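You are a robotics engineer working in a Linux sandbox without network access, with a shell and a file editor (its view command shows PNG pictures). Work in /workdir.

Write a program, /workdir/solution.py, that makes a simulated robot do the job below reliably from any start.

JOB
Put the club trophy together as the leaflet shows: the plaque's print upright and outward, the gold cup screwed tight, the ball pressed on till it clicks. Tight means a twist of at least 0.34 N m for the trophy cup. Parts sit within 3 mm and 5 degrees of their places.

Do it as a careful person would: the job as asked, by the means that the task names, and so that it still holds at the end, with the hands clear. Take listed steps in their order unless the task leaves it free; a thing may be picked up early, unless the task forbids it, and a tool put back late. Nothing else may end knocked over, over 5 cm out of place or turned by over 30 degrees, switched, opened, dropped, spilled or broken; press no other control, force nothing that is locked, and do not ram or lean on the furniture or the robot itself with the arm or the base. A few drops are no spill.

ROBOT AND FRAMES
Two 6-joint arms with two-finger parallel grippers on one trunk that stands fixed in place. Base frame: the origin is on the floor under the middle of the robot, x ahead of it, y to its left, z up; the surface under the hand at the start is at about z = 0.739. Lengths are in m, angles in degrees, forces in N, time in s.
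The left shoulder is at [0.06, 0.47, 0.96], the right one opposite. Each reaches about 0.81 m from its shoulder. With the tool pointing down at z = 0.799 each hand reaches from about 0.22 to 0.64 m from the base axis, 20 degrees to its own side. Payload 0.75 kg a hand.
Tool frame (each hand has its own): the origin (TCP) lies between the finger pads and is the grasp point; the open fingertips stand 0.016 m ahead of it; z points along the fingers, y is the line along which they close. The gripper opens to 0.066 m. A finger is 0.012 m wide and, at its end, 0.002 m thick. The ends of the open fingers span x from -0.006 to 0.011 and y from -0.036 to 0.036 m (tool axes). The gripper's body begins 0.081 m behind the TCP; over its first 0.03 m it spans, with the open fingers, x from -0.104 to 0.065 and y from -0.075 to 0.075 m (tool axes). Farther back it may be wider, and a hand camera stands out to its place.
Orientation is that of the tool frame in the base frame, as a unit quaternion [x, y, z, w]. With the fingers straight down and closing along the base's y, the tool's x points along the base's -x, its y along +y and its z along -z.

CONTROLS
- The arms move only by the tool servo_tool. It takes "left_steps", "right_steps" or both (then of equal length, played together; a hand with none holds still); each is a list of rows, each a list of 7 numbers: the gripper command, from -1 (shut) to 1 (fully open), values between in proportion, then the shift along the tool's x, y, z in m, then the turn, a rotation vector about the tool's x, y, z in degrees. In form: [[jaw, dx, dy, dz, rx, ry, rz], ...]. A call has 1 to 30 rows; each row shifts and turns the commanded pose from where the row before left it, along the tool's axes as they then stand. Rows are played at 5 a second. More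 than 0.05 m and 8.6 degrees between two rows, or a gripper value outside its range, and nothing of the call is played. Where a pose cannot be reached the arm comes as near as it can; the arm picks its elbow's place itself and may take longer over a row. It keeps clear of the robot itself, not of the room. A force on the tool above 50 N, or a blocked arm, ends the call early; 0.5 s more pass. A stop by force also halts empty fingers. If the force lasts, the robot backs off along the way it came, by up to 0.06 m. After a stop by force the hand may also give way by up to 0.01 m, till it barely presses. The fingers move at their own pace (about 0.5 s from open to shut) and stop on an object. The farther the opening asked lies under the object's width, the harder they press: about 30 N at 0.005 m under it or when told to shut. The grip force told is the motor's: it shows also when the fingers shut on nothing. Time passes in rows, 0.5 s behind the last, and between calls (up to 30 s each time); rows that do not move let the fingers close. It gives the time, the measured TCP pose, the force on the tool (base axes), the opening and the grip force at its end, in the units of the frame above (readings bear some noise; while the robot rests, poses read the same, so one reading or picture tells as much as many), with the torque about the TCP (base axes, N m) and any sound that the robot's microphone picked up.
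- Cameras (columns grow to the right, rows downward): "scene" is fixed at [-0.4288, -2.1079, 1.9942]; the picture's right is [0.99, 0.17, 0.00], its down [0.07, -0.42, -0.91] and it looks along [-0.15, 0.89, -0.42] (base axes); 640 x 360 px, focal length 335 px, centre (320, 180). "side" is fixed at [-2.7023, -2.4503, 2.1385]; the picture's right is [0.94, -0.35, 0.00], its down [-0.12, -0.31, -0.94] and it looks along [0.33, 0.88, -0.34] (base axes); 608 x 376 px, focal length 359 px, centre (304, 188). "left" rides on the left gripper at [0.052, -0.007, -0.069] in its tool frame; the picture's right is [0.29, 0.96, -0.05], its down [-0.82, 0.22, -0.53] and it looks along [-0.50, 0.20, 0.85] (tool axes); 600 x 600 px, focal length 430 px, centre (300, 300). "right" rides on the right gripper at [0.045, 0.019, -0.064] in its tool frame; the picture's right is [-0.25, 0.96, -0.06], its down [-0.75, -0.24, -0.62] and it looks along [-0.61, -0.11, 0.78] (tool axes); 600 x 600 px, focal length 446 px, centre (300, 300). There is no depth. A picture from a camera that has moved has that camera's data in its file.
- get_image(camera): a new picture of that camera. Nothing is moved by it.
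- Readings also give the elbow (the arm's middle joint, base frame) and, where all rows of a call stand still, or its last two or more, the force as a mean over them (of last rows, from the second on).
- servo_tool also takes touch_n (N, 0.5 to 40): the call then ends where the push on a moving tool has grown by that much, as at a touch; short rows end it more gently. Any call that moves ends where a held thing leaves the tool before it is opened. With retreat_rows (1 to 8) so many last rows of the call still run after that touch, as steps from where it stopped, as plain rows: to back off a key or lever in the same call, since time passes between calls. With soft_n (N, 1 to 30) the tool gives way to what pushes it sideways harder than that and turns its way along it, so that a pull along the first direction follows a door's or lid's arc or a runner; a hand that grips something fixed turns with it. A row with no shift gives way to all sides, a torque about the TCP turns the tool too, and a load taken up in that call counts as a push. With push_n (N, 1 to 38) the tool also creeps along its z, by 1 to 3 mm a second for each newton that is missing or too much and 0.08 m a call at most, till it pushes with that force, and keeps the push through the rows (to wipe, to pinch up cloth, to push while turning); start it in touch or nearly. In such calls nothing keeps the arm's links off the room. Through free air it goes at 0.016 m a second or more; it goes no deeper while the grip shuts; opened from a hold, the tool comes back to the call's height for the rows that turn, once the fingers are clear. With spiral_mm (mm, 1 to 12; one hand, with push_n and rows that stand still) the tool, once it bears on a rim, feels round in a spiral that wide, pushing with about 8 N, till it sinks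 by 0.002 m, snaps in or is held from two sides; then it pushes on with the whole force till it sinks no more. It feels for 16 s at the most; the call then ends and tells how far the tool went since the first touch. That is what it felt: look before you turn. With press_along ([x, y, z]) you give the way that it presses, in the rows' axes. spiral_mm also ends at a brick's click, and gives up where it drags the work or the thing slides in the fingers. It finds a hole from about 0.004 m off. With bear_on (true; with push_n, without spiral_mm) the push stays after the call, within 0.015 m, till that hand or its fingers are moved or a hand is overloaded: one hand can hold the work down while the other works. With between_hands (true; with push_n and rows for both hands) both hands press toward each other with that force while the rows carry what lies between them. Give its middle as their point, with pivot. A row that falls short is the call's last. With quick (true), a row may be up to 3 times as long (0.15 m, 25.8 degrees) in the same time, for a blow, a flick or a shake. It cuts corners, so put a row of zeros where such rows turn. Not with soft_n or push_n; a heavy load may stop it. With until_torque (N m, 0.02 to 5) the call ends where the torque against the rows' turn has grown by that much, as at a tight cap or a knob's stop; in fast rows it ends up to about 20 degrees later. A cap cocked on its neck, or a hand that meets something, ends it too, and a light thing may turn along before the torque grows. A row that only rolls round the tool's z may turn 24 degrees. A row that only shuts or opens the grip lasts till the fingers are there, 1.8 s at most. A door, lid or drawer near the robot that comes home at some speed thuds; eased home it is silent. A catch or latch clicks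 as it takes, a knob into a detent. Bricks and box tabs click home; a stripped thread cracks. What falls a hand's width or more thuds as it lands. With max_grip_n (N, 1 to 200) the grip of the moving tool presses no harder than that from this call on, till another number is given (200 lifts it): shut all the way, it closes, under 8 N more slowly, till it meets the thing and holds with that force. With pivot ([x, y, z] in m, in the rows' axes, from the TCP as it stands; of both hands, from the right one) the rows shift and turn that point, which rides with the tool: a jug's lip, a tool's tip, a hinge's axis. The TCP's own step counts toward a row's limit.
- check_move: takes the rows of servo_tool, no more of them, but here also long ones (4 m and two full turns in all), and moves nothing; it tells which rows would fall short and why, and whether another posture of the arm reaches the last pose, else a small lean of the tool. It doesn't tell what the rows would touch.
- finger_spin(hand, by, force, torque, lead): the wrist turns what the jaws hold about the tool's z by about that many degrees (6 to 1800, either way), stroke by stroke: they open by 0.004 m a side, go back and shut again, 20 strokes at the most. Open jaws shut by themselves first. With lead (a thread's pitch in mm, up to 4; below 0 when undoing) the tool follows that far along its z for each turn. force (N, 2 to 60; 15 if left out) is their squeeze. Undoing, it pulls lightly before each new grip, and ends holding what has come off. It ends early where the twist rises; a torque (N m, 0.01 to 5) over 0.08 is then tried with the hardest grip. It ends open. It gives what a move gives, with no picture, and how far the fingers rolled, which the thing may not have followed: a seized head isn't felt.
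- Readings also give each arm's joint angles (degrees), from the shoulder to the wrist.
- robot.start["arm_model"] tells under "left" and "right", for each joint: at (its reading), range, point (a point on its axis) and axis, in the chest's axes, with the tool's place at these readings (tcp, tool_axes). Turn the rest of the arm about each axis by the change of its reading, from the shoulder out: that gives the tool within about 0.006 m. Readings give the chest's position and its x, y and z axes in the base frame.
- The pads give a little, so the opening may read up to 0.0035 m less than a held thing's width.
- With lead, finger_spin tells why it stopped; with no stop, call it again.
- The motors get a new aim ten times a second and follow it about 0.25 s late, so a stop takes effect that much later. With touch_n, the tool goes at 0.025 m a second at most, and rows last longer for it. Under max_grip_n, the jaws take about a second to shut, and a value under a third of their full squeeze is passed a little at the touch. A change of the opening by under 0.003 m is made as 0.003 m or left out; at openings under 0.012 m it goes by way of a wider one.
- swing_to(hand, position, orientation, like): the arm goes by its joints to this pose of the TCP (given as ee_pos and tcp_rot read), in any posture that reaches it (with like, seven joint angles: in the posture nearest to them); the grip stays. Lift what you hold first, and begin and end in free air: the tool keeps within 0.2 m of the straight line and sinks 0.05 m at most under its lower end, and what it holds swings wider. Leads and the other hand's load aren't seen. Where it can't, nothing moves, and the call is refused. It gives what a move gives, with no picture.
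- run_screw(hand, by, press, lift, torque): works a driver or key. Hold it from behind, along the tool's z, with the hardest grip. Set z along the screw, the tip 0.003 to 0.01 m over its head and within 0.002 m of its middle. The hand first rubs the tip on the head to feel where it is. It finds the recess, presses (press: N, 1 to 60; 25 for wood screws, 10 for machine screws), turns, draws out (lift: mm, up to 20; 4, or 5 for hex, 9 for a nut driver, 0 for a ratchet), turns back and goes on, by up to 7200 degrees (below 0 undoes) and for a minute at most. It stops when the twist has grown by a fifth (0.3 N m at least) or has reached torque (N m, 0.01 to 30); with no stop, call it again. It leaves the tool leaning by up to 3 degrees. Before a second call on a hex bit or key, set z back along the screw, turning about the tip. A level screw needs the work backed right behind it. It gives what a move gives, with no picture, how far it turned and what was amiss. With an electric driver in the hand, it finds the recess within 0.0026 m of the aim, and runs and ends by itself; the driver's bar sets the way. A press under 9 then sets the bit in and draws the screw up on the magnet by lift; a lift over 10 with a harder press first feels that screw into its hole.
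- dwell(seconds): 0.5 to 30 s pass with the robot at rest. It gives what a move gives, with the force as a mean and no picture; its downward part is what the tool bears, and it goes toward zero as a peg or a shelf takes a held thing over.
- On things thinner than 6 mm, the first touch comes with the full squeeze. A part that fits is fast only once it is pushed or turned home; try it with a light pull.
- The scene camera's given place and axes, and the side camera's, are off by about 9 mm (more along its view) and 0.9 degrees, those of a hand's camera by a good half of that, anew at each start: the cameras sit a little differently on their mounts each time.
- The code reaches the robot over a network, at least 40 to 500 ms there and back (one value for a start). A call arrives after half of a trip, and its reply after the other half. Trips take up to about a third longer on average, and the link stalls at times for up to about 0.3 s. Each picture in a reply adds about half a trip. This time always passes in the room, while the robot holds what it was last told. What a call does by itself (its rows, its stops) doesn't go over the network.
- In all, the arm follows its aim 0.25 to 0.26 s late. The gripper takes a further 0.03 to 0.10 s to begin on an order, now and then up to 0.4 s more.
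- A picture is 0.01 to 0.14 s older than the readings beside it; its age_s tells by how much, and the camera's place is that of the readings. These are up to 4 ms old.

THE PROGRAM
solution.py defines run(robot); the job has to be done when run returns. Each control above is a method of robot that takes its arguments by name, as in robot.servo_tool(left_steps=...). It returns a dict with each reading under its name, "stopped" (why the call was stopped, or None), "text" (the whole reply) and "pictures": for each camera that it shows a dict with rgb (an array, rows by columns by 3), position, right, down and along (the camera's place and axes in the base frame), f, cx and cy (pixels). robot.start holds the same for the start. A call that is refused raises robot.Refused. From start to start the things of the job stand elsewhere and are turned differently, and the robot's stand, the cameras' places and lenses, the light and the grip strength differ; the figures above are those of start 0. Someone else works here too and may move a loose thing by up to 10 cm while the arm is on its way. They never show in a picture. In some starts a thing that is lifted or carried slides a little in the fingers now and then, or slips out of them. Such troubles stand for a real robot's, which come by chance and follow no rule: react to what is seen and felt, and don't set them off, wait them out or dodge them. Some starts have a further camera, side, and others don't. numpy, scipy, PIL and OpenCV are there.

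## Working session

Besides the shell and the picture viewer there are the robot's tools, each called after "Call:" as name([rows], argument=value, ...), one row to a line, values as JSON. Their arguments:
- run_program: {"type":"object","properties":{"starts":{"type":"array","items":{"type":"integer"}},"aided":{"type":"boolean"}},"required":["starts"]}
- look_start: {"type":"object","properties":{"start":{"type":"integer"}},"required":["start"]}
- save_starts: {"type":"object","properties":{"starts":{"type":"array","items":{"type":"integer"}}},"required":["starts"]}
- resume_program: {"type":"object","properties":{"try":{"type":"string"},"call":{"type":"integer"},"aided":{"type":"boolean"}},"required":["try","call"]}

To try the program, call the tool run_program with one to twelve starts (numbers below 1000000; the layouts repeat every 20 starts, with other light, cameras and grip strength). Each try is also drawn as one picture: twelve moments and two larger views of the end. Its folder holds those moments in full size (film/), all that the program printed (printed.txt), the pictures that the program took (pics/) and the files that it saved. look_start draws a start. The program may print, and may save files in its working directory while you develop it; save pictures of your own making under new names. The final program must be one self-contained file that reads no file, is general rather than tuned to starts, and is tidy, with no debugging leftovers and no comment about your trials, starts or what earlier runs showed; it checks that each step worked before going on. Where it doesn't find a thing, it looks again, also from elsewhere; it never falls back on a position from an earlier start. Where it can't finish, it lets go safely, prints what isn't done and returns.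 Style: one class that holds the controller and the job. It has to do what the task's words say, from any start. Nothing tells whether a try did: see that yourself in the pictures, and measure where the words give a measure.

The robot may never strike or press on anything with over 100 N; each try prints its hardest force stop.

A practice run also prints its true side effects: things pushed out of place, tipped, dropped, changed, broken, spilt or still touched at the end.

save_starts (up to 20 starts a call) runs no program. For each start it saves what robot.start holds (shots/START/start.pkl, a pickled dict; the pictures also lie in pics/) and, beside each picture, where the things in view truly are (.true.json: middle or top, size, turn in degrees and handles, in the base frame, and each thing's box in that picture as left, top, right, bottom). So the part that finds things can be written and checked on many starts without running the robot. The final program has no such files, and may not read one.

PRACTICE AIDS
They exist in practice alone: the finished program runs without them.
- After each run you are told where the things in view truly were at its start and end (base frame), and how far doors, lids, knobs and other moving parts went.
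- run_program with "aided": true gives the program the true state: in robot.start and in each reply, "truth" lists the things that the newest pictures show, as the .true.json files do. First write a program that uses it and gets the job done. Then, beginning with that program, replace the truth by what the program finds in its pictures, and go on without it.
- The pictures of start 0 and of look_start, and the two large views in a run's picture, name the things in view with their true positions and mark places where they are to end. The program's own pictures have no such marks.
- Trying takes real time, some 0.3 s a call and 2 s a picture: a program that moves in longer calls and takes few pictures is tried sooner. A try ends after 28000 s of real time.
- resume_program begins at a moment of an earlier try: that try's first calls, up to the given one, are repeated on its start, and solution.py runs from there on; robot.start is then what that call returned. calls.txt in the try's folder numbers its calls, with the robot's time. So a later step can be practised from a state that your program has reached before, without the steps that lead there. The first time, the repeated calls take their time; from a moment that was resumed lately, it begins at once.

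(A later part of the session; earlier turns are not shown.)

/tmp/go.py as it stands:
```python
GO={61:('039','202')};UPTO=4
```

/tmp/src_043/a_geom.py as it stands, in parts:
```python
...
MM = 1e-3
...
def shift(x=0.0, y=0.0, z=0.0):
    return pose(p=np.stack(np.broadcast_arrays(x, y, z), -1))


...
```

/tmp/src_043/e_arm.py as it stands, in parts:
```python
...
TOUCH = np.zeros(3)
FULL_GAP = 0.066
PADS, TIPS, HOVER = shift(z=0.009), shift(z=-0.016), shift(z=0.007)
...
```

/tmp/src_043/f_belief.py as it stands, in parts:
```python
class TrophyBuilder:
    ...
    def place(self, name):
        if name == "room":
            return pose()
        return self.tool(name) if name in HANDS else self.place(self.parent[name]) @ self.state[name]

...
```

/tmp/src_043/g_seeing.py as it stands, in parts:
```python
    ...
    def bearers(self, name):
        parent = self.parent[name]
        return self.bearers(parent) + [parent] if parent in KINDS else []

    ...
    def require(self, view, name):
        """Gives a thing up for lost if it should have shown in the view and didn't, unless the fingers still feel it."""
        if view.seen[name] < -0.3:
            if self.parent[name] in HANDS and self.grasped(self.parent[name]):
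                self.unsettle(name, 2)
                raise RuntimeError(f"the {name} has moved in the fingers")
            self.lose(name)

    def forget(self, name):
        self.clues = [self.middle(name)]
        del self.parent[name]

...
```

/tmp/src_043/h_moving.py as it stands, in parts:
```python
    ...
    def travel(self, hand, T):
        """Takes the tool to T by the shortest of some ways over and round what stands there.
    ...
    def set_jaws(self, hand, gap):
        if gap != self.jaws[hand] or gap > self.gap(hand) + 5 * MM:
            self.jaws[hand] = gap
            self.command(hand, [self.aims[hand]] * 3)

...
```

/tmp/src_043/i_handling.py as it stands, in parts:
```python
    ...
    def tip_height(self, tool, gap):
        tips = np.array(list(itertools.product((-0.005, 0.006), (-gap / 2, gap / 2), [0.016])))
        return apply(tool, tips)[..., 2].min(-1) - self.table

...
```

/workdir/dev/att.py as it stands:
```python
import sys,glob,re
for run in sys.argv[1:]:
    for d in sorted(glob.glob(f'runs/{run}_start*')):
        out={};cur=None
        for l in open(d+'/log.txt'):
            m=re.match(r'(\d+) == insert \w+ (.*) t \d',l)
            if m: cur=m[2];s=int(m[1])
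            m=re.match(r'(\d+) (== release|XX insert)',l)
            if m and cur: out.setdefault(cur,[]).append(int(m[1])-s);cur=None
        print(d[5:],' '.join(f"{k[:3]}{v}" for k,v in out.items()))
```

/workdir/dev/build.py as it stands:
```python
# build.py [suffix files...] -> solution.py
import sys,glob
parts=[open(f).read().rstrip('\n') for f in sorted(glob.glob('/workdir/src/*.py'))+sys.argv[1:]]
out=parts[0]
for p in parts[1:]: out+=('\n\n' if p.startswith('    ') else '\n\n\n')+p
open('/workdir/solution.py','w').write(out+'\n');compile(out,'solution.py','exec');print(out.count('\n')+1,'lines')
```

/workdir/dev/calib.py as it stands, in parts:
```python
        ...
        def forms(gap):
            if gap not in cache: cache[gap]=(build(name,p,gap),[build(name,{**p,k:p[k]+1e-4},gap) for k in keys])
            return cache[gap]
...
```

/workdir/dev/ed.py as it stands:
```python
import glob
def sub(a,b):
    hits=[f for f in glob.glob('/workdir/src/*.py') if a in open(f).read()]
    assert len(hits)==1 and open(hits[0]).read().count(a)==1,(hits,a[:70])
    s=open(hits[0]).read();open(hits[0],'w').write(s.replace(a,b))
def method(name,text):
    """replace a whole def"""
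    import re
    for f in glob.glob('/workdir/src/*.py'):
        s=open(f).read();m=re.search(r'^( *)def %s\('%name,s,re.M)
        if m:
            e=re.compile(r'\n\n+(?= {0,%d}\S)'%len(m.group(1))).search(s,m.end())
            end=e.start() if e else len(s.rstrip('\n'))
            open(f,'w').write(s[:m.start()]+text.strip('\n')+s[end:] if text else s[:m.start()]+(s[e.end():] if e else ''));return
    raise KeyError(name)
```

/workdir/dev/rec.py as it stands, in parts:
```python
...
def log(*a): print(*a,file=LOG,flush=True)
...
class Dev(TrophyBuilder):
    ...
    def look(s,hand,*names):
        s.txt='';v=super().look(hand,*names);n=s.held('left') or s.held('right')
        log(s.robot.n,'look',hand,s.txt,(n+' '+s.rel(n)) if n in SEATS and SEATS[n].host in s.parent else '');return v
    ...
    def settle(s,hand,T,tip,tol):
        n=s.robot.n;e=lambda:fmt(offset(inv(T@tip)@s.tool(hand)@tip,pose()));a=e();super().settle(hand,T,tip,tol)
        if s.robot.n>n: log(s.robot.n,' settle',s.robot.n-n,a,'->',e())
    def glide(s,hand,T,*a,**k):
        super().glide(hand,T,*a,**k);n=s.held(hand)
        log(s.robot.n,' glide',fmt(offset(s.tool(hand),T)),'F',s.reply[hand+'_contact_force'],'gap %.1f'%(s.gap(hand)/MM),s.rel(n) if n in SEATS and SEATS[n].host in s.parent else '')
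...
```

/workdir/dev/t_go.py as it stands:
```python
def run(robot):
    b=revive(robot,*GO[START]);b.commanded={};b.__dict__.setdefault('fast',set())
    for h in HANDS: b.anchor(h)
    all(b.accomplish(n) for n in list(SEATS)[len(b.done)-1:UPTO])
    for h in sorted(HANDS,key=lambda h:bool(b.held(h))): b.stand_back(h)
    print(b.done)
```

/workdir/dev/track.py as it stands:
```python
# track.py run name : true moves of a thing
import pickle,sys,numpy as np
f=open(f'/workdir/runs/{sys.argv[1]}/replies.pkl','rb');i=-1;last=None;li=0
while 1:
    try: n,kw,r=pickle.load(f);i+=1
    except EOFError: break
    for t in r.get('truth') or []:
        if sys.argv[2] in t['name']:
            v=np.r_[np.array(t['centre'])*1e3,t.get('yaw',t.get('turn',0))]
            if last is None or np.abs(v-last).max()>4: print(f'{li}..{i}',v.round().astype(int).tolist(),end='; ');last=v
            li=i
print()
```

Call:
run_program(starts=[75,76,77,78,79,80,81,82,83,84,85,94], aided=true)

```text
start 75: the program ran to its end; ended at 1049 s after 505 calls; force stops 0; side effects: none; picture: runs/043_start75/film.png
truly, at the start (base frame, m): trophy base middle [0.277, -0.082, 0.796], turned 166.0 degrees; model cue middle [0.384, -0.241, 0.826], turned -94.0 degrees; model cue middle [0.38, -0.299, 0.826], turned -94.0 degrees; trophy column middle [0.352, 0.187, 0.763], turned -89.0 degrees; marble disc middle [0.353, 0.288, 0.737], turned 101.0 degrees; plaque middle [0.253, -0.26, 0.763], turned -94.0 degrees; trophy cup middle [0.331, 0.039, 0.763], turned 30.0 degrees; ball finial middle [0.274, -0.324, 0.751], turned 173.0 degrees; wiring chart middle [0.569, -0.277, 0.867], turned 86.0 degrees; trophy leaflet middle [0.601, 0.152, 0.867], turned -94.0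 degrees
truly, at the end (base frame, m): trophy base middle [0.298, -0.083, 0.796], turned 160.0 degrees; model cue middle [0.298, -0.12, 0.859], turned 127.0 degrees; model cue middle [0.269, -0.129, 0.859], turned -92.0 degrees; trophy column middle [0.302, -0.073, 0.805], turned 150.0 degrees; marble disc middle [0.302, -0.074, 0.842], turned 130.0 degrees; plaque middle [0.319, -0.026, 0.763], turned 161.0 degrees; trophy cup middle [0.302, -0.074, 0.88], turned 112.0 degrees; ball finial middle [0.301, -0.074, 0.924], turned 124.0 degrees; wiring chart middle [0.569, -0.277, 0.867], turned 86.0 degrees
The trophy is put together.

start 76: the program ran to its end; ended at 1107 s after 526 calls; force stops 0; side effects: none; picture: runs/043_start76/film.png
truly, at the start (base frame, m): trophy base middle [0.475, 0.062, 0.794], turned 9.0 degrees; model cue middle [0.517, -0.167, 0.823], turned -89.0 degrees; model cue middle [0.518, -0.222, 0.823], turned -89.0 degrees; trophy column middle [0.331, 0.101, 0.762], turned 76.0 degrees; marble disc middle [0.318, 0.338, 0.738], turned 59.0 degrees; plaque middle [0.387, -0.194, 0.762], turned -89.0 degrees; trophy cup middle [0.333, 0.193, 0.762], turned 8.0 degrees; ball finial middle [0.576, -0.313, 0.747], turned -8.0 degrees; trophy leaflet middle [0.7, 0.245, 0.867], turned -89.0 degrees; wiring chart middle [0.703, -0.185, 0.867], turned 91.0 degrees
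truly, at the end (base frame, m): trophy base middle [0.374, -0.055, 0.794], turned 2.0 degrees; model cue middle [0.361, -0.023, 0.855], turned -40.0 degrees; model cue middle [0.383, -0.004, 0.854], turned 82.0 degrees; trophy column middle [0.374, -0.065, 0.802], turned 0.0 degrees; marble disc middle [0.374, -0.064, 0.839], turned 148.0 degrees; plaque middle [0.376, -0.113, 0.762], turned 2.0 degrees; trophy cup middle [0.374, -0.064, 0.875], turned -129.0 degrees; ball finial middle [0.374, -0.064, 0.917], turned 162.0 degrees
The trophy is put together.

start 77: the program ran to its end; ended at 1074 s after 524 calls; force stops 0; side effects: none; picture: runs/043_start77/film.png
truly, at the start (base frame, m): trophy base middle [0.471, 0.066, 0.797], turned -72.0 degrees; model cue middle [0.526, -0.081, 0.824], turned -85.0 degrees; model cue middle [0.53, -0.134, 0.824], turned -85.0 degrees; trophy column middle [0.481, 0.266, 0.767], turned -135.0 degrees; marble disc middle [0.345, 0.23, 0.743], turned -176.0 degrees; plaque middle [0.398, -0.116, 0.767], turned -85.0 degrees; trophy cup middle [0.33, 0.091, 0.767], turned 125.0 degrees; ball finial middle [0.47, -0.099, 0.752], turned 100.0 degrees; wiring chart middle [0.713, -0.083, 0.862], turned 95.0 degrees; trophy leaflet middle [0.697, 0.356, 0.862], turned -85.0 degrees
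truly, at the end (base frame, m): trophy base middle [0.366, 0.054, 0.797], turned -57.0 degrees; model cue middle [0.386, 0.08, 0.855], turned -90.0 degrees; model cue middle [0.413, 0.071, 0.855], turned -178.0 degrees; trophy column middle [0.358, 0.049, 0.805], turned -107.0 degrees; plaque middle [0.319, 0.024, 0.767], turned -57.0 degrees; trophy cup middle [0.358, 0.049, 0.875], turned -160.0 degrees; ball finial middle [0.357, 0.049, 0.915], turned -168.0 degrees
The trophy is put together.

start 78: the program ran to its end; ended at 1023 s after 520 calls; force stops 0; side effects: none; picture: runs/043_start78/film.png
truly, at the start (base frame, m): trophy base middle [0.418, -0.035, 0.813], turned -107.0 degrees; model cue middle [0.462, -0.155, 0.842], turned -86.0 degrees; model cue middle [0.465, -0.212, 0.842], turned -86.0 degrees; trophy column middle [0.433, 0.134, 0.78], turned 65.0 degrees; marble disc middle [0.309, 0.163, 0.755], turned -97.0 degrees; plaque middle [0.333, -0.19, 0.78], turned -86.0 degrees; trophy cup middle [0.333, 0.375, 0.78], turned -106.0 degrees; ball finial middle [0.265, -0.19, 0.769], turned -113.0 degrees; wiring chart middle [0.649, -0.165, 0.874], turned 94.0 degrees; trophy leaflet middle [0.626, 0.281, 0.874], turned -91.0 degrees
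truly, at the end (base frame, m): trophy base middle [0.318, -0.037, 0.813], turned -110.0 degrees; model cue middle [0.353, -0.038, 0.875], turned -49.0 degrees; model cue middle [0.363, -0.066, 0.875], turned 28.0 degrees; trophy column middle [0.308, -0.033, 0.822], turned 10.0 degrees; marble disc middle [0.309, -0.035, 0.859], turned -70.0 degrees; plaque middle [0.261, -0.017, 0.78], turned -110.0 degrees; trophy cup middle [0.308, -0.034, 0.896], turned -135.0 degrees; ball finial middle [0.308, -0.034, 0.939], turned -173.0 degrees
The trophy is put together.

start 79: the program ran to its end; ended at 1194 s after 575 calls; force stops 0; side effects: none; picture: runs/043_start79/film.png
truly, at the start (base frame, m): trophy base middle [0.313, 0.009, 0.803], turned 166.0 degrees; model cue middle [0.422, -0.131, 0.833], turned -86.0 degrees; model cue middle [0.426, -0.189, 0.833], turned -86.0 degrees; trophy column middle [0.405, 0.326, 0.77], turned -55.0 degrees; marble disc middle [0.375, 0.16, 0.744], turned -160.0 degrees; plaque middle [0.294, -0.168, 0.77], turned -86.0 degrees; trophy cup middle [0.257, 0.375, 0.77], turned 114.0 degrees; ball finial middle [0.472, -0.067, 0.758], turned -48.0 degrees; wiring chart middle [0.609, -0.141, 0.866], turned 94.0 degrees; trophy leaflet middle [0.568, 0.291, 0.866], turned -79.0 degrees
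truly, at the end (base frame, m): trophy base middle [0.286, -0.038, 0.803], turned 159.0 degrees; model cue middle [0.284, -0.075, 0.866], turned -143.0 degrees; model cue middle [0.256, -0.084, 0.867], turned -140.0 degrees; trophy column middle [0.289, -0.028, 0.812], turned -94.0 degrees; marble disc middle [0.29, -0.029, 0.85], turned 115.0 degrees; plaque middle [0.307, 0.019, 0.77], turned 159.0 degrees; trophy cup middle [0.289, -0.029, 0.888], turned 84.0 degrees; ball finial middle [0.29, -0.03, 0.932], turned -77.0 degrees; trophy leaflet middle [0.568, 0.291, 0.866], turned -79.0 degrees
The trophy is put together.

start 80: the program ran to its end; ended at 1081 s after 566 calls; force stops 0; side effects: none; picture: runs/043_start80/film.png
truly, at the start (base frame, m): trophy base middle [0.543, 0.0, 0.798], turned -161.0 degrees; model cue middle [0.555, -0.18, 0.826], turned -86.0 degrees; model cue middle [0.559, -0.233, 0.826], turned -86.0 degrees; trophy column middle [0.395, 0.108, 0.768], turned 140.0 degrees; marble disc middle [0.466, 0.137, 0.745], turned 81.0 degrees; plaque middle [0.427, -0.211, 0.768], turned -86.0 degrees; trophy cup middle [0.538, 0.235, 0.768], turned 8.0 degrees; ball finial middle [0.424, -0.088, 0.753], turned 99.0 degrees
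truly, at the end (base frame, m): trophy base middle [0.38, -0.086, 0.798], turned 178.0 degrees; model cue middle [0.39, -0.118, 0.856], turned -15.0 degrees; model cue middle [0.367, -0.134, 0.857], turned -161.0 degrees; trophy column middle [0.381, -0.077, 0.806], turned 4.0 degrees; marble disc middle [0.38, -0.077, 0.841], turned -32.0 degrees; plaque middle [0.383, -0.03, 0.768], turned 178.0 degrees; trophy cup middle [0.381, -0.077, 0.876], turned 89.0 degrees; ball finial middle [0.38, -0.077, 0.916], turned -107.0 degrees
base: the base isn't where it was
The trophy is put together.

start 81: the program ran to its end; ended at 1019 s after 502 calls; force stops 0; side effects: none; picture: runs/043_start81/film.png
truly, at the start (base frame, m): trophy base middle [0.357, -0.201, 0.797], turned -112.0 degrees; model cue middle [0.433, -0.325, 0.827], turned -94.0 degrees; model cue middle [0.429, -0.383, 0.827], turned -94.0 degrees; trophy column middle [0.386, 0.24, 0.763], turned 86.0 degrees; marble disc middle [0.363, 0.141, 0.738], turned -35.0 degrees; plaque middle [0.301, -0.344, 0.763], turned -94.0 degrees; trophy cup middle [0.403, 0.001, 0.763], turned -138.0 degrees; ball finial middle [0.405, -0.498, 0.752], turned -44.0 degrees; wiring chart middle [0.617, -0.362, 0.859], turned 86.0 degrees; trophy leaflet middle [0.667, 0.069, 0.859], turned -94.0 degrees
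truly, at the end (base frame, m): trophy base middle [0.305, -0.098, 0.797], turned -124.0 degrees; model cue middle [0.341, -0.108, 0.861], turned 126.0 degrees; model cue middle [0.343, -0.139, 0.861], turned 35.0 degrees; trophy column middle [0.297, -0.093, 0.806], turned 13.0 degrees; marble disc middle [0.297, -0.092, 0.844], turned 15.0 degrees; plaque middle [0.254, -0.063, 0.763], turned -124.0 degrees; trophy cup middle [0.297, -0.093, 0.883], turned 125.0 degrees; ball finial middle [0.296, -0.093, 0.927], turned -171.0 degrees
The trophy is put together.

start 82: the program ran to its end; ended at 1230 s after 627 calls; force stops 0; side effects: none; picture: runs/043_start82/film.png
truly, at the start (base frame, m): trophy base middle [0.458, 0.027, 0.805], turned 176.0 degrees; model cue middle [0.505, -0.126, 0.836], turned -85.0 degrees; model cue middle [0.51, -0.185, 0.836], turned -85.0 degrees; trophy column middle [0.323, 0.04, 0.772], turned -84.0 degrees; marble disc middle [0.48, 0.216, 0.746], turned -178.0 degrees; plaque middle [0.378, -0.165, 0.772], turned -85.0 degrees; trophy cup middle [0.33, 0.298, 0.772], turned 8.0 degrees; ball finial middle [0.322, -0.105, 0.76], turned 125.0 degrees; wiring chart middle [0.693, -0.135, 0.863], turned 95.0 degrees; trophy leaflet middle [0.66, 0.314, 0.863], turned -85.0 degrees
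truly, at the end (base frame, m): trophy base middle [0.345, -0.042, 0.805], turned -179.0 degrees; model cue middle [0.358, -0.076, 0.87], turned -34.0 degrees; model cue middle [0.335, -0.096, 0.87], turned -167.0 degrees; trophy column middle [0.344, -0.031, 0.814], turned -75.0 degrees; marble disc middle [0.345, -0.032, 0.853], turned -129.0 degrees; plaque middle [0.344, 0.021, 0.772], turned -178.0 degrees; trophy cup middle [0.345, -0.031, 0.892], turned -93.0 degrees; ball finial middle [0.345, -0.032, 0.937], turned -136.0 degrees
The trophy is put together.

start 83: the program ran to its end; ended at 1185 s after 517 calls; force stops 0; side effects: none; picture: runs/043_start83/film.png
truly, at the start (base frame, m): trophy base middle [0.353, 0.09, 0.795], turned 13.0 degrees; model cue middle [0.411, -0.259, 0.824], turned -85.0 degrees; model cue middle [0.415, -0.313, 0.824], turned -85.0 degrees; trophy column middle [0.306, -0.186, 0.764], turned -160.0 degrees; marble disc middle [0.259, 0.184, 0.74], turned -132.0 degrees; plaque middle [0.283, -0.295, 0.764], turned -85.0 degrees; trophy cup middle [0.329, -0.048, 0.764], turned 8.0 degrees; ball finial middle [0.332, -0.401, 0.754], turned -35.0 degrees; wiring chart middle [0.598, -0.262, 0.861], turned 95.0 degrees; trophy leaflet middle [0.55, 0.187, 0.861], turned -77.0 degrees
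truly, at the end (base frame, m): trophy base middle [0.294, 0.073, 0.795], turned 0.0 degrees; model cue middle [0.282, 0.105, 0.855], turned 107.0 degrees; model cue middle [0.305, 0.123, 0.855], turned 115.0 degrees; trophy column middle [0.295, 0.063, 0.804], turned 82.0 degrees; marble disc middle [0.294, 0.064, 0.84], turned 15.0 degrees; plaque middle [0.295, 0.015, 0.764], turned 0.0 degrees; trophy cup middle [0.294, 0.063, 0.875], turned 1.0 degrees; ball finial middle [0.295, 0.063, 0.917], turned -41.0 degrees; trophy leaflet middle [0.55, 0.187, 0.861], turned -77.0 degrees; wiring chart middle [0.598, -0.262, 0.861], turned 95.0 degrees
disc: the disc isn't where it was
The trophy is put together.

start 84: the program ran to its end; ended at 1123 s after 511 calls; force stops 0; side effects: none; picture: runs/043_start84/film.png
truly, at the start (base frame, m): trophy base middle [0.446, -0.043, 0.804], turned -68.0 degrees; model cue middle [0.469, -0.191, 0.831], turned -86.0 degrees; model cue middle [0.473, -0.244, 0.831], turned -86.0 degrees; trophy column middle [0.368, 0.114, 0.773], turned -21.0 degrees; marble disc middle [0.281, -0.012, 0.75], turned 49.0 degrees; plaque middle [0.341, -0.224, 0.773], turned -86.0 degrees; trophy cup middle [0.454, 0.214, 0.773], turned 61.0 degrees; ball finial middle [0.27, -0.121, 0.758], turned 52.0 degrees; wiring chart middle [0.656, -0.195, 0.879], turned 94.0 degrees; trophy leaflet middle [0.626, 0.234, 0.879], turned -86.0 degrees
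truly, at the end (base frame, m): trophy base middle [0.394, -0.077, 0.804], turned -72.0 degrees; model cue middle [0.42, -0.057, 0.862], turned 107.0 degrees; model cue middle [0.444, -0.073, 0.862], turned -126.0 degrees; trophy column middle [0.386, -0.08, 0.812], turned 6.0 degrees; marble disc middle [0.385, -0.08, 0.847], turned 73.0 degrees; plaque middle [0.34, -0.094, 0.773], turned -72.0 degrees; trophy cup middle [0.385, -0.08, 0.882], turned 94.0 degrees; ball finial middle [0.386, -0.08, 0.923], turned 2.0 degrees
The trophy is put together.

start 85: the program ran to its end; ended at 1045 s after 510 calls; force stops 0; side effects: none; picture: runs/043_start85/film.png
truly, at the start (base frame, m): trophy base middle [0.383, 0.1, 0.812], turned -37.0 degrees; model cue middle [0.421, -0.096, 0.843], turned -83.0 degrees; model cue middle [0.428, -0.155, 0.843], turned -83.0 degrees; trophy column middle [0.257, -0.02, 0.779], turned 42.0 degrees; marble disc middle [0.319, 0.328, 0.753], turned 6.0 degrees; plaque middle [0.296, -0.14, 0.779], turned -83.0 degrees; trophy cup middle [0.255, 0.203, 0.779], turned 32.0 degrees; ball finial middle [0.241, -0.167, 0.767], turned 70.0 degrees; trophy leaflet middle [0.562, 0.35, 0.876], turned -80.0 degrees; wiring chart middle [0.609, -0.098, 0.876], turned 97.0 degrees
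truly, at the end (base frame, m): trophy base middle [0.332, 0.066, 0.812], turned -46.0 degrees; model cue middle [0.348, 0.099, 0.877], turned -12.0 degrees; model cue middle [0.379, 0.095, 0.877], turned -179.0 degrees; trophy column middle [0.325, 0.059, 0.821], turned 37.0 degrees; marble disc middle [0.324, 0.059, 0.86], turned -69.0 degrees; plaque middle [0.287, 0.023, 0.779], turned -46.0 degrees; trophy cup middle [0.324, 0.059, 0.898], turned -153.0 degrees; ball finial middle [0.324, 0.059, 0.943], turned -158.0 degrees; trophy leaflet middle [0.562, 0.35, 0.876], turned -80.0 degrees
cup: the cup isn't where it was
The trophy is put together.

start 94: the program ran to its end; ended at 1336 s after 586 calls; force stops 0; side effects: none; picture: runs/043_start94/film.png
truly, at the start (base frame, m): trophy base middle [0.362, -0.022, 0.801], turned 15.0 degrees; model cue middle [0.421, -0.254, 0.828], turned -91.0 degrees; model cue middle [0.421, -0.308, 0.828], turned -91.0 degrees; trophy column middle [0.242, 0.314, 0.771], turned 77.0 degrees; marble disc middle [0.424, 0.226, 0.747], turned -100.0 degrees; plaque middle [0.291, -0.276, 0.771], turned -91.0 degrees; trophy cup middle [0.407, 0.096, 0.771], turned 137.0 degrees; ball finial middle [0.379, -0.294, 0.76], turned 24.0 degrees; wiring chart middle [0.607, -0.275, 0.868], turned 89.0 degrees; trophy leaflet middle [0.62, 0.146, 0.868], turned -91.0 degrees
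truly, at the end (base frame, m): trophy base middle [0.326, -0.047, 0.801], turned 2.0 degrees; model cue middle [0.314, -0.015, 0.859], turned -10.0 degrees; model cue middle [0.335, 0.002, 0.859], turned 121.0 degrees; trophy column middle [0.327, -0.055, 0.809], turned -176.0 degrees; marble disc middle [0.327, -0.056, 0.844], turned 16.0 degrees; plaque middle [0.328, -0.103, 0.771], turned 2.0 degrees; trophy cup middle [0.326, -0.056, 0.879], turned 174.0 degrees; ball finial middle [0.326, -0.056, 0.919], turned -170.0 degrees
cup: the left arm didn't get there: out of reach
The trophy is put together.
```

```bash
cd /workdir; python dev/tight.py 043; python dev/att.py 043; for s in 94 85 80 83; do echo "--- $s"; grep -B7 -A4 "XX" runs/043_start$s/log.txt | cut -c1-150 | head -30; done
```

```text
043_start75 329 n 10 Fz 31 32 lever 69 moved 0.1 yaw 0.0 tw 0.19 top 0.81
043_start76 372 n 7 Fz 25 27 lever 90 moved 0.1 yaw 0.0 tw 0.36 top 0.77
043_start77 377 n 4 Fz 33 33 lever 70 moved 0.1 yaw 0.0 tw 0.55 top 0.76
043_start78 368 n 5 Fz 35 35 lever 71 moved 0.0 yaw -1.0 tw 0.46 top 0.77
043_start79 405 n 7 Fz 30 32 lever 68 moved 0.1 yaw 0.0 tw 0.33 top 0.82
043_start80 414 n 8 Fz 29 28 lever 52 moved 2.5 yaw -4.0 tw 0.38 top 0.75
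043_start81 351 n 8 Fz 29 30 lever 66 moved 0.1 yaw 0.0 tw 0.28 top 0.82
043_start82 485 n 4 Fz 31 35 lever 59 moved 0.0 yaw 0.0 tw 0.53 top 0.74
043_start83 352 n 9 Fz 34 34 lever 68 moved 0.1 yaw -2.0 tw 0.39 top 0.80
043_start84 367 n 9 Fz 30 31 lever 70 moved 0.5 yaw 0.0 tw 0.41 top 0.77
043_start85 341 n 4 Fz 28 28 lever 63 moved 0.1 yaw 0.0 tw 0.51 top 0.74
043_start94 413 n 6 Fz 32 32 lever 82 moved 0.0 yaw 0.0 tw 0.54 top 0.77
043_start75 pla[16] col[13] dis[20] cup[14] bal[16] fir[16] sec[19]
043_start76 pla[18] col[15] dis[16] cup[23] bal[14] fir[22] sec[20]
043_start77 pla[17] col[13] dis[17] cup[16] bal[16] fir[17] sec[22]
043_start78 pla[18] col[13] dis[16] cup[16] bal[16] fir[16] sec[17]
043_start79 pla[19] col[16] dis[17] cup[19] bal[15] fir[18] sec[15]
043_start80 pla[43] col[16] dis[15] cup[16] bal[18] fir[17] sec[21]
043_start81 pla[31] col[17] dis[16] cup[15] bal[14] fir[16] sec[17]
043_start82 pla[19, 22] col[13] dis[22] cup[15] bal[18] fir[17] sec[17]
043_start83 pla[19] col[21] dis[15] cup[15] bal[15] fir[27] sec[28]
043_start84 pla[20] col[14] dis[15] cup[19] bal[14] fir[24] sec[18]
043_start85 pla[14] col[19] dis[17] cup[15] bal[16] fir[22] sec[19]
043_start94 pla[16] col[15] dis[16] cup[15] bal[17] fir[21] sec[21]
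--- 94
370  glide [-0.2 0.3 -0.8 | 0.1 0.2 0.2] F [-1.0, 2.6, 2.4] gap 11.9 
371  glide [-0.6 0.5 -0.2 | 0.0 0.2 0.1] F [1.2, -0.5, 3.1] gap 11.9 
372  glide [0.4 -1.4 1.6 | -0.5 -0.1 0.1] F [-1.2, 2.6, 1.5] gap 11.9 
373  glide [0.3 -1.5 3.5 | -0.5 -0.1 0.1] F [0.0, 2.5, 6.4] gap 11.9 
374  glide [1.8 -2.2 5.5 | -0.9 -0.1 0.1] F [-0.4, 6.1, 9.7] gap 11.9 
  >> 375 servo_tool ["left hand out of reach, approached as far as the arm can: row 1 (row 1: the arm would meet the robot's body; short by 0.004 m an
379  glide [-0.2 -0.7 0.2 | 0.0 -0.0 -0.1] F [-0.1, 0.0, -3.8] gap 62.4 
379 XX screw RuntimeError("the left arm didn't get there: out of reach") < tighten steady bear_on lean follow command
379 == seated cup t 837 cpu 90
382 look right  bas(0.5 s0.64 d0.9) cup(0.8 s0.76 d0.6) 
382 == seated? cup True [0.1 -0.3 0.8 | 0.3 0.1 -0.0]
382 == screw t 844 cpu 91
--- 85
147 == release left disc base t 343 cpu 86
149  glide [-0.4 -0.6 -0.6 | 0.3 0.1 -0.1] F [0.1, 1.1, -3.6] gap 66.0 
149 == seated disc t 348 cpu 86
151 look left  bas(0.3 s0.75 d0.6) dis(0.9 s0.80 d0.4) 
151 == seated? disc True [-0.5 0.7 1.1 | 0.3 0.2 -0.0]
151 == pick cup left cost 0.0 tilt 0 [ 0.  0. 55.] at [254. 205. 780.] up 1.00 t 353 cpu 87
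154 look left  cup(-0.8 s0.06 d0.0) 
154 XX pick RuntimeError("the cup isn't where it was") < grasp approach require lose
160 == identify cup t 378 cpu 88
160 == found? cup room [369. 209. 772.] [ 0.16 -0.97  0.17]
160 == pick cup left cost 0.5 tilt 70 [-1.  0. 51.] at [369. 209. 772.] up 0.17 t 378 cpu 91
163 look left  cup(0.9 s0.86 d1.3) 
--- 80
60  settle 1 [1.1 -1.0 -1.3 | -0.2 0.3 0.1] -> [0.8 -0.7 0.8 | -0.3 0.2 -0.3]
63  glide [-5.7 -3.8 0.4 | -0.0 0.0 -0.9] F [6.4, -4.8, -3.6] gap 5.5 
66  glide [-0.0 -0.5 -1.6 | -0.0 0.3 -0.0] F [4.3, -5.5, -3.8] gap 18.5 
69 look right  bas(0.8 s0.65 d2.8) 
72 look left  bas(0.9 s0.72 d5.0) 
72 == drag [ 0.39 -0.08] [ 0.4  -0.08] t 176 cpu 73
75 look left  bas(-0.5 s0.17 d0.0) 
75 XX drag RuntimeError("the base isn't where it was") < approach require lose
81 == identify base t 197 cpu 75
81 == found? base room [448. -69. 799.] [-0.  0.  1.]
81 == drag [ 0.44 -0.06] [ 0.4  -0.08] t 197 cpu 83
84 look left  bas(0.5 s0.68 d1.3) 
--- 83
118 == seated column t 308 cpu 73
121 look right  bas(0.3 s0.73 d1.0) col(1.0 s0.75 d1.0) 
121 == seated? column True [0.3 -0.0 0.6 | 0.4 -0.3 0.0]
121 == pick disc left cost 0.1 tilt 20 [ 0.  1. 11.] at [254. 185. 744.] up 1.00 t 314 cpu 73
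125 look left  dis(1.0 s0.84 d0.8) 
126  glide [-1.5 1.9 -1.0 | 0.5 0.2 -0.1] F [1.1, 1.0, 3.3] gap 65.6 
127 look left  dis(-1.0 s0.12 d0.0) 
127 XX pick RuntimeError("the disc isn't where it was") < grasp approach require lose
133 == identify disc t 349 cpu 75
133 == found? disc room [312. 192. 744.] [-0.  0.  1.]
133 == pick disc left cost 0.0 tilt 0 [ 0. -0. 10.] at [312. 192. 744.] up 1.00 t 349 cpu 76
135 look left  dis(1.0 s0.89 d0.5) 
```

```bash
cd /workdir && python dev/track.py 043_start85 cup | cut -c1-400; grep -n "^15[0-9] " runs/043_start85/calls.txt | cut -c1-160; grep -A22 "== release .* plaque" runs/043_start82/log.txt | head -24 | cut -c1-150; python dev/pics.py 043_start85 3 400 151 154 156 && echo ok
```

```text
0..0 [255, 203, 779, 32]; 119..120 [357, 258, 779, 36]; 125..126 [359, 253, 779, 35]; 130..131 [370, 207, 771, 12]; 170..171 [371, 207, 809, 12]; 172..173 [332, 56, 927, 33]; 178..179 [333, 57, 915, 33]; 183..184 [333, 56, 903, 33]; 205..206 [332, 56, 902, 20]; 206..207 [332, 56, 902, 6]; 207..208 [332, 56, 902, -8]; 208..209 [332, 56, 902, -22]; 209..210 [332, 56, 902, -36]; 210..211 [332, 56, 90
150:150 352.6 s servo_tool
151:151 352.8 s get_image
152:152 359.7 s servo_tool
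153:153 364.9 s servo_tool
154:154 365.1 s get_image
155:155 368.2 s servo_tool
156:156 368.3 s get_image
157:157 373.6 s servo_tool
158:158 373.8 s get_image
159:159 378.3 s servo_tool
149 == release right plaque base t 329 cpu 81
151  glide [-0.3 -0.2 0.1 | -0.0 -0.0 0.1] F [0.8, -0.9, -4.3] gap 17.0 
151 == seated plaque t 335 cpu 81
153 look left  bas(0.7 s0.60 d0.3) pla(0.9 s0.68 d1.3) 
156 look right  bas(0.7 s0.57 d1.4) pla(0.9 s0.69 d0.5) 
158 look left  bas(0.6 s0.65 d0.6) pla(1.0 s0.70 d3.4!) 
158 == seated? plaque False [3.6 -4.8 0.5 | 0.7 -0.7 -2.2]
158 == pick plaque left cost 0.0 tilt 10 [30.  0. 47.] at [340.  27. 773.] up 1.00 t 346 cpu 83
161 look left  bas(0.2 s0.63 d2.9) pla(0.5 s0.78 d2.9) 
162  glide [-0.2 -0.2 -0.5 | 0.2 -0.0 -0.4] F [-3.4, 5.8, 2.1] gap 16.8 
163 look left  pla(0.5 s0.76 d1.6) 
164  settle 1 [-1.4 0.1 -3.7 | 0.1 -0.1 0.7] -> [0.7 -0.3 0.1 | 0.0 -0.2 0.0]
165  glide [-0.6 0.5 -0.6 | 0.0 0.1 -0.1] F [0.5, -0.1, 2.5] gap 16.8 
167  glide [-0.4 0.6 -0.3 | -0.1 -0.1 0.0] F [-1.0, 1.1, -3.0] gap 3.0 [1.5 -2.3 56.3 | 0.8 -0.0 -0.1]
168 look left  pla(0.5 s0.87 d4.7) plaque [6.2 -1.8 53.1 | 0.9 -2.9 -0.4]
168 == insert left plaque t 369 cpu 83
170 look left  pla(0.5 s0.84 d0.2) plaque [0.8 -1.4 61.0 | 0.0 -0.9 0.1]
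172 look right  bas(0.7 s0.68 d2.9) pla(0.7 s0.75 d7.4!) plaque [-6.4 -1.5 66.4 | 0.1 3.0 0.5]
176 look right  bas(0.7 s0.58 d2.2) pla(0.8 s0.69 d1.4) plaque [-5.6 -0.2 67.5 | 0.8 3.3 0.4]
177  glide [-0.5 -0.2 -0.7 | -0.2 0.3 -0.1] F [-3.2, 6.4, -1.0] gap 3.0 [0.8 0.4 42.7 | 0.2 -0.3 -0.1]
179  settle 2 [0.8 0.4 2.1 | 0.2 -0.3 -0.1] -> [0.1 -0.3 -0.9 | 0.2 -0.3 0.3]
180 look right  bas(0.7 s0.62 d0.2) pla(0.7 s0.73 d0.3) plaque [0.7 -0.3 39.3 | -0.1 -0.8 0.3]
184  settle 4 [0.7 -0.3 -1.3 | -0.1 -0.8 0.3] -> [-0.0 -0.5 -0.4 | -0.0 -0.1 -0.2]
--
ok
```

```bash
cd /workdir && awk '$1>=117 && $1<=135' runs/043_start85/log.txt | cut -c1-150; awk '$1>=128 && $1<=149' runs/043_start82/log.txt | cut -c1-150;  python dev/track.py 043_start82 plaque | cut -c1-600; python dev/track.py 043_start82 base | cut -c1-400; ls runs/043_start85/pics | grep "^1[123]" | grep png
```

```text
117 look left  bas(0.4 s0.66 d1.3) col(1.0 s0.66 d0.8) 
117 == seated? column True [0.4 0.2 0.5 | -0.3 0.0 0.0]
117 == pick disc left cost 0.0 tilt 0 [0. 0. 9.] at [316. 330. 755.] up 1.00 t 278 cpu 83
122 look left  dis(1.0 s0.81 d1.0) 
123  glide [0.3 -2.1 -0.3 | -0.1 -0.3 -0.0] F [0.6, -0.8, 3.1] gap 66.0 
124 look left  dis(1.0 s0.85 d0.3) 
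125  settle 1 [1.7 -1.7 -2.9 | 0.3 -0.0 -0.0] -> [0.4 -1.1 1.1 | 0.0 0.0 -0.0]
126  glide [4.0 -1.1 4.2 | -0.4 -0.9 0.4] F [-3.6, 3.5, 16.2] gap 65.3 
127  glide [6.6 -1.8 8.1 | -0.8 -1.6 0.3] F [-4.6, 6.3, 23.6] gap 65.0 
129  glide [-1.1 0.9 -2.5 | 0.0 0.2 -0.0] F [-0.8, 0.3, -4.8] gap 56.4 [-183.7 198.0 -68.2 | -0.0 -0.1 0.0]
130 look left  dis(0.9 s0.76 d1.0) disc [-183.5 198.3 -69.2 | -0.2 0.1 0.0]
130 == insert left disc t 309 cpu 84
132 look left  dis(0.9 s0.73 d0.2) disc [0.5 3.9 46.1 | -0.3 -0.4 0.0]
134 look right  bas(0.2 s0.67 d1.5) col(0.7 s0.74 d0.4) dis(0.7 s0.63 d0.6) disc [-0.1 3.7 46.5 | -0.1 0.2 0.0]
129  glide [-0.3 0.1 -0.6 | -0.0 0.3 0.1] F [0.2, -0.1, -4.7] gap 3.0 [-21.7 192.7 39.2 | -0.2 -0.1 89.1]
130 look right  pla(0.8 s0.65 d1.0) plaque [-21.4 191.3 39.9 | -1.5 0.4 88.9]
130 == insert right plaque t 294 cpu 78
132 look right  pla(0.8 s0.78 d2.4) plaque [-2.0 1.0 55.6 | 0.6 -0.0 -0.3]
134 look left  bas(0.6 s0.58 d1.4) pla(0.8 s0.75 d2.6) plaque [0.6 1.6 57.8 | 0.8 -0.8 -0.4]
136 look left  bas(0.8 s0.54 d1.7) pla(0.9 s0.79 d0.3) plaque [0.5 1.9 57.7 | 0.7 -1.0 -0.5]
137  glide [0.2 -0.0 -0.6 | -0.1 0.1 -0.1] F [1.1, 2.9, 2.4] gap 3.0 [-0.1 0.2 42.9 | 0.1 -0.1 -0.1]
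142  settle 5 [-0.1 0.2 2.3 | 0.1 -0.1 -0.1] -> [0.1 0.2 -1.7 | 0.3 -0.2 0.0]
143 look left  bas(0.8 s0.52 d0.2) pla(0.9 s0.72 d0.4) plaque [0.3 0.1 39.1 | 0.2 -0.3 0.0]
144  glide [0.3 0.2 1.2 | 0.0 0.1 -0.1] F [1.1, 2.5, 3.0] gap 3.0 [-0.3 -0.1 31.7 | -0.0 -0.1 -0.1]
145 look left  bas(0.8 s0.52 d0.0) pla(0.8 s0.70 d0.1) plaque [-0.3 -0.2 31.7 | -0.1 -0.1 -0.1]
146  glide [0.3 0.3 -0.3 | -0.1 0.1 -0.1] F [0.3, 1.6, 2.8] gap 3.0 [-0.2 -0.1 17.3 | 0.1 -0.1 -0.1]
147  glide [0.5 0.6 0.5 | -0.0 0.1 -0.2] F [1.2, 2.1, 1.8] gap 3.0 [-0.5 -0.4 3.7 | 0.0 -0.1 -0.2]
148  glide [0.1 1.3 1.4 | 0.1 -0.0 -0.1] F [1.2, 2.2, 10.0] gap 3.0 [-0.2 -1.2 -0.6 | -0.1 0.1 -0.1]
149 look left  bas(0.8 s0.57 d0.1) pla(0.8 s0.68 d2.6) plaque [1.1 -3.8 -0.7 | -0.1 -0.1 -0.2]
149 == release right plaque base t 329 cpu 81
0..0 [378, -165, 772, -85]; 128..129 [378, -165, 811, -85]; 130..131 [337, 24, 829, -175]; 136..137 [337, 25, 815, -174]; 137..138 [336, 25, 810, -174]; 143..144 [337, 25, 803, -174]; 145..146 [337, 25, 789, -174]; 146..147 [337, 26, 776, -174]; 166..167 [337, 28, 830, -174]; 168..169 [341, 28, 839, -174]; 176..177 [337, 26, 814, -174]; 184..185 [338, 27, 804, -174]; 186..187 [338, 27, 790, -174]; 187..188 [338, 27, 777, -174]; 188..189 [338, 27, 772, -174]; 374..375 [343, 23, 772, -177]; 
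0..0 [458, 27, 805, 176]; 87..88 [366, -14, 805, 178]; 88..89 [347, -24, 805, -176]; 108..109 [344, -34, 805, -175]; 371..372 [344, -39, 806, -177]; 
114_left.png
116_left.png
120_right.png
125_right.png
129_right.png
134_right.png
136_right.png
```

```bash
cd /workdir && python dev/pics.py 043_start85 3 400 122 124 130 && echo ok
```

```text
ok
```

View /tmp/m.png

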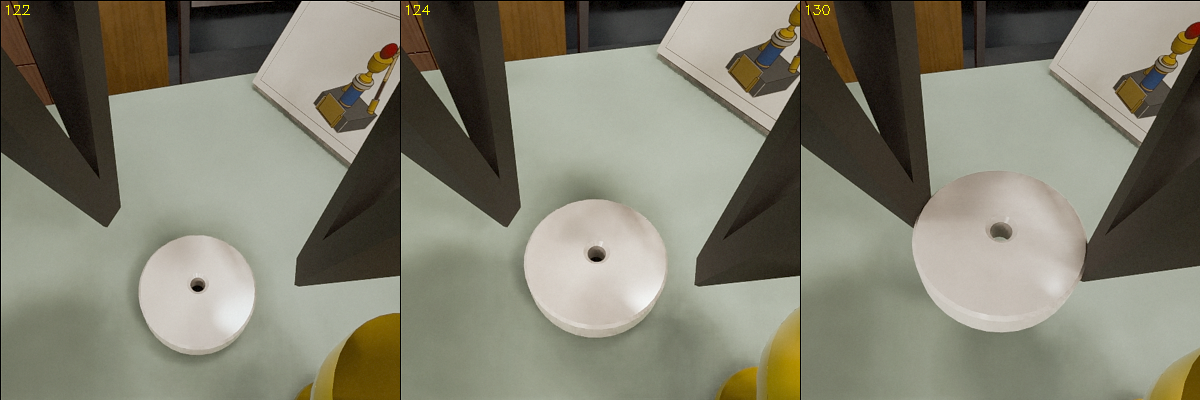

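```bash
cd /workdir && cat > dev/appf.py <<'EOF'
import sys,glob,re,numpy as np
rows=[]
for run in sys.argv[1:]:
    for d in sorted(glob.glob(f'runs/{run}_start*')):
        n=None
        for l in open(d+'/log.txt'):
            m=re.match(r'\d+ == (pick \w+|drag|screw|press)',l)
            if m: n=0;what=m[1]
            if 'XX' in l: n=None
            m=re.match(r'(\d+)  glide \[(.*?)\] F \[(.*?)\]',l)
            if m and n is not None:
                n+=1
                F=np.array(eval(m[3]));rows.append((F[2],np.linalg.norm(F),n,d[5:],m[1],what,m[2]))
                if n==2:n=None
print(len(rows))
for r in sorted(rows,reverse=True)[:12]: print('%.1f %.1f'%r[:2],*r[2:])
print()
for r in sorted(rows,key=lambda r:-r[1])[:8]: print('%.1f %.1f'%r[:2],*r[2:])
EOF
python dev/appf.py 024 036 039 043
```

```text
1011
16.2 17.0 2 043_start85 126 pick disc 4.0 -1.1 4.2 | -0.4 -0.9 0.4
8.4 11.1 2 039_start49 367 pick ball -0.4 3.3 4.3 | 0.4 -0.3 0.7
6.9 9.8 2 043_start78 396 pick ball 4.0 -1.0 0.4 | -0.4 -0.4 -0.4
6.1 7.6 2 039_start66 389 pick ball 1.3 1.2 -0.0 | -0.0 -0.2 -0.3
4.7 14.2 1 024_start2 498 press 0.7 0.1 1.3 | 0.1 0.0 -0.1
4.2 4.6 1 043_start78 183 screw -0.2 0.5 1.4 | -0.1 0.2 0.3
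4.1 5.0 2 036_start58 409 pick ball 0.7 0.0 -0.4 | -0.2 -0.2 0.1
4.1 4.3 2 039_start49 452 pick first 0.4 0.4 -0.4 | -0.2 0.2 0.1
3.9 4.5 2 036_start42 543 pick second -0.0 0.1 1.0 | 0.0 -0.1 -0.0
3.9 4.0 1 039_start66 509 pick second 1.1 -0.1 -0.1 | -0.2 0.1 -0.0
3.8 5.1 2 036_start42 449 pick ball 1.1 -1.0 0.5 | -0.3 -0.1 0.2
3.8 4.3 1 043_start78 393 pick ball 2.2 0.0 -1.2 | -0.3 -0.3 -0.4

16.2 17.0 2 043_start85 126 pick disc 4.0 -1.1 4.2 | -0.4 -0.9 0.4
2.9 14.2 1 043_start82 545 press -0.8 1.6 0.3 | -0.1 0.1 0.0
4.7 14.2 1 024_start2 498 press 0.7 0.1 1.3 | 0.1 0.0 -0.1
2.5 12.3 1 039_start66 452 press -0.6 -0.1 -0.4 | -0.4 0.2 0.3
0.5 12.3 2 043_start77 490 pick second -1.4 0.7 -2.0 | 0.2 0.4 -0.2
1.7 12.3 1 036_start42 246 screw -0.1 -0.4 0.2 | -0.4 -0.1 -0.1
1.0 12.2 2 043_start85 479 pick second 0.8 0.7 -1.6 | 0.3 0.3 0.1
3.2 12.0 2 043_start82 549 press -0.5 -0.0 0.1 | -0.1 0.2 -0.1
```

```bash
cd /workdir && python - <<'EOF'
exec(open('dev/ed.py').read())
method('approach','''
    def approach(self, hand, name, grip, gap):
        """Brings the open fingers to a grip, looking at the thing again on the way.
        If the hand comes down on something, it backs off, and the place has to be looked over anew."""
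        def before(distance):
            return self.place(name) @ grip @ shift(z=-distance)

        def close_in(distance, stride):
            self.glide(hand, before(distance), stride)
            if self.reply[hand + "_contact_force"][2] > 11 and not self.daring:
                self.glide(hand, before(0.055), force=TOUCH)
                self.forget(name)
                raise RuntimeError(f"something is in the way to the {name}")

        self.travel(hand, before(0.055))
        self.set_jaws(hand, FULL_GAP)
        self.require(self.look(hand, *self.bearers(name), name), name)
        self.jaws[hand] = gap
        close_in(0.025, 0.008)
        self.require(self.look(hand, name), name)
        self.settle(hand, before(0.022), PADS, 1.5 * MM)
        close_in(0.002, 0.005)
        height = self.tip_height(before(0), gap)
        if height < 7 * MM and self.forms[name].half.min() < 7 * MM:
            self.glide(hand, shift(z=-height - MM) @ before(0), 2 * MM, TOUCH)
        else:
            self.settle(hand, before(0), PADS, 1.1 * MM)
''')
EOF
ls runs/043_start85/state_11*; echo "GO={85:('043','117')};UPTO=3" > /tmp/go.py; python dev/build.py dev/rec.py /tmp/go.py dev/t_go.py
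```

```text
runs/043_start85/state_114.pkl
runs/043_start85/state_117.pkl
2243 lines
```

Call:
resume_program(try="043_start85", call=117, aided=true)

```text
start 85: the program ran to its end; ended at 397 s after 53 calls; force stops 0; side effects: none; picture: runs/044_start85/film.png
truly, at the start (base frame, m): trophy base middle [0.383, 0.1, 0.812], turned -37.0 degrees; model cue middle [0.421, -0.096, 0.843], turned -83.0 degrees; model cue middle [0.428, -0.155, 0.843], turned -83.0 degrees; trophy column middle [0.257, -0.02, 0.779], turned 42.0 degrees; marble disc middle [0.319, 0.328, 0.753], turned 6.0 degrees; plaque middle [0.296, -0.14, 0.779], turned -83.0 degrees; trophy cup middle [0.255, 0.203, 0.779], turned 32.0 degrees; ball finial middle [0.241, -0.167, 0.767], turned 70.0 degrees; trophy leaflet middle [0.562, 0.35, 0.876], turned -80.0 degrees; wiring chart middle [0.609, -0.098, 0.876], turned 97.0 degrees
truly, at the end (base frame, m): trophy base middle [0.339, 0.064, 0.812], turned -41.0 degrees; model cue middle [0.421, -0.096, 0.843], turned -83.0 degrees; model cue middle [0.428, -0.155, 0.843], turned -83.0 degrees; trophy column middle [0.333, 0.056, 0.821], turned 42.0 degrees; marble disc middle [0.332, 0.056, 0.86], turned -78.0 degrees; plaque middle [0.299, 0.016, 0.779], turned -41.0 degrees; trophy cup middle [0.358, 0.251, 0.779], turned 35.0 degrees; ball finial middle [0.241, -0.167, 0.767], turned 70.0 degrees; trophy leaflet middle [0.562, 0.35, 0.876], turned -80.0 degrees
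disc: something is in the way to the disc
['base', 'plaque', 'column', 'disc']
```

```bash
cd /workdir && cp -r src /tmp/src_045 && python dev/build.py && sed -n 1,40p solution.py && tail -8 solution.py && grep -n "open(\|pickle\|truth\|START\|start [0-9]\|trial\|debug\|TODO\|print(" solution.py; grep -c "^class " solution.py; awk 'length>130' solution.py | wc -l; python - <<'EOF'
import ast,re,collections
s=open('/workdir/solution.py').read();t=ast.parse(s)
names=[n.name for n in ast.walk(t) if isinstance(n,ast.FunctionDef)]
names+=[x.id for n in t.body if isinstance(n,ast.Assign) for tg in n.targets for x in ast.walk(tg) if isinstance(x,ast.Name)]
names+=[(a.asname or a.name) for n in t.body if isinstance(n,(ast.Import,ast.ImportFrom)) for a in n.names]
use=collections.Counter([n.id for n in ast.walk(t) if isinstance(n,ast.Name) and isinstance(n.ctx,ast.Load)]+[n.attr for n in ast.walk(t) if isinstance(n,ast.Attribute)])
print('unused',[n for n in names if not use[n]])
EOF
grep -n "#" solution.py | grep -v -- "-----" | cut -c1-170
```

```text
2132 lines
import copy
import itertools
from types import SimpleNamespace as Record

import cv2
import numpy as np
from numpy.linalg import inv, norm
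from scipy.linalg import block_diag
from scipy.spatial import ConvexHull
from scipy.spatial.distance import cdist
from scipy.spatial.transform import Rotation

MM = 1e-3
DEG = np.pi / 180
EX, EY, EZ = np.eye(3)


# ---------------------------------------------------------------- poses
# A pose is a 4 x 4 matrix. Most of these functions also take and give stacks of poses.

def pose(R=np.eye(3), p=(0, 0, 0)):
    T = np.zeros(np.broadcast_shapes(np.shape(R)[:-2], np.shape(p)[:-1]) + (4, 4))
    T[..., :3, :3], T[..., :3, 3], T[..., 3, 3] = R, p, 1
    return T


def shift(x=0.0, y=0.0, z=0.0):
    return pose(p=np.stack(np.broadcast_arrays(x, y, z), -1))


def turn(axis, a):
    i, j = (axis + 1) % 3, (axis + 2) % 3
    T = np.zeros(np.shape(a) + (4, 4)) + np.eye(4)
    T[..., i, i], T[..., i, j], T[..., j, i], T[..., j, j] = np.cos(a), -np.sin(a), np.sin(a), np.cos(a)
    return T


def about_x(degrees):
    return turn(0, np.radians(degrees))

            except (RuntimeError, LookupError, self.robot.Refused) as trouble:
                print(f"the {hand} hand isn't clear: {trouble}")
        left = [name for name in SEATS if name not in self.done]
        print("Not done: " + ", ".join(left) if left else "The trophy is put together.")


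def run(robot):
    TrophyBuilder(robot).build()
1242:    def read_print(self, view):
1501:    def footprint(self, name):
1507:        taken = [self.footprint(other) for other in self.things() if other != name]
1508:        taken += [self.footprint("base") + share * (self.site - self.rod()[:2, 3]) for share in (0.5, 1)]
1629:        borders = [ConvexHull(self.footprint(other)).equations.T for other in self.things() if other != name]
1706:    def show_print(self, hand):
1714:        self.read_print(self.look(OTHER[hand], "plaque"))
1821:        deck = self.footprint("base")[:, 0].min() + moves[:, 0] - DECK.corners[:, 0].max()
1822:        edge = ((self.footprint("base") + moves[:, None]) @ self.bench[1, :2]).min(1) + self.bench[1, 3] - TABLE_EDGE
1830:                points = self.footprint(name) - np.linspace(0, 1, 8)[:, None, None, None] * moves[:, None]
2016:            self.read_print(views[-1])
2036:            self.show_print(hand)
2090:                print(f"{name}: {trouble}")
2097:                print(trouble)
2126:                print(f"the {hand} hand isn't clear: {trouble}")
2128:        print("Not done: " + ", ".join(left) if left else "The trophy is put together.")
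1
2
unused ['__init__', 'EX']
19:# A pose is a 4 x 4 matrix. Most of these functions also take and give stacks of poses.
99:# A shape is a list of convex pieces, given in mm. Each piece has samples of its sharp edges
100:# (point, tangent, two face normals, length, weight), samples of its round walls from which the
101:# outline follows, spots of known colour, and the corners of its hull.
248:# Nominal sizes in mm. The kit's true size is one factor that is estimated along with the poses.
407:# How a part may be set down to be taken anew. The other parts are passed from hand to hand.
410:# The steps of the leaflet, in its order.
420:# The cup is tight at 0.34 N m; the wrist's friction reads as twist too, so these readings are asked for.
424:# What a new grip is worth against awkward postures, and how many moves a step may take.
427:# Leaflets lean behind and beside the rack, and other work lies beyond them: the arms keep out of there.
434:# Where the left hand surveys the table from (x, y, heading, lean); the right one mirrors it.
439:# Here a pose T takes a shape, at its nominal size, into the camera's frame.
807:    # One Kalman filter holds the kit's size, the table's height, the errors of both arms and cameras,
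808:    # and the pose of each thing in its parent: the room, a hand or another thing.
```

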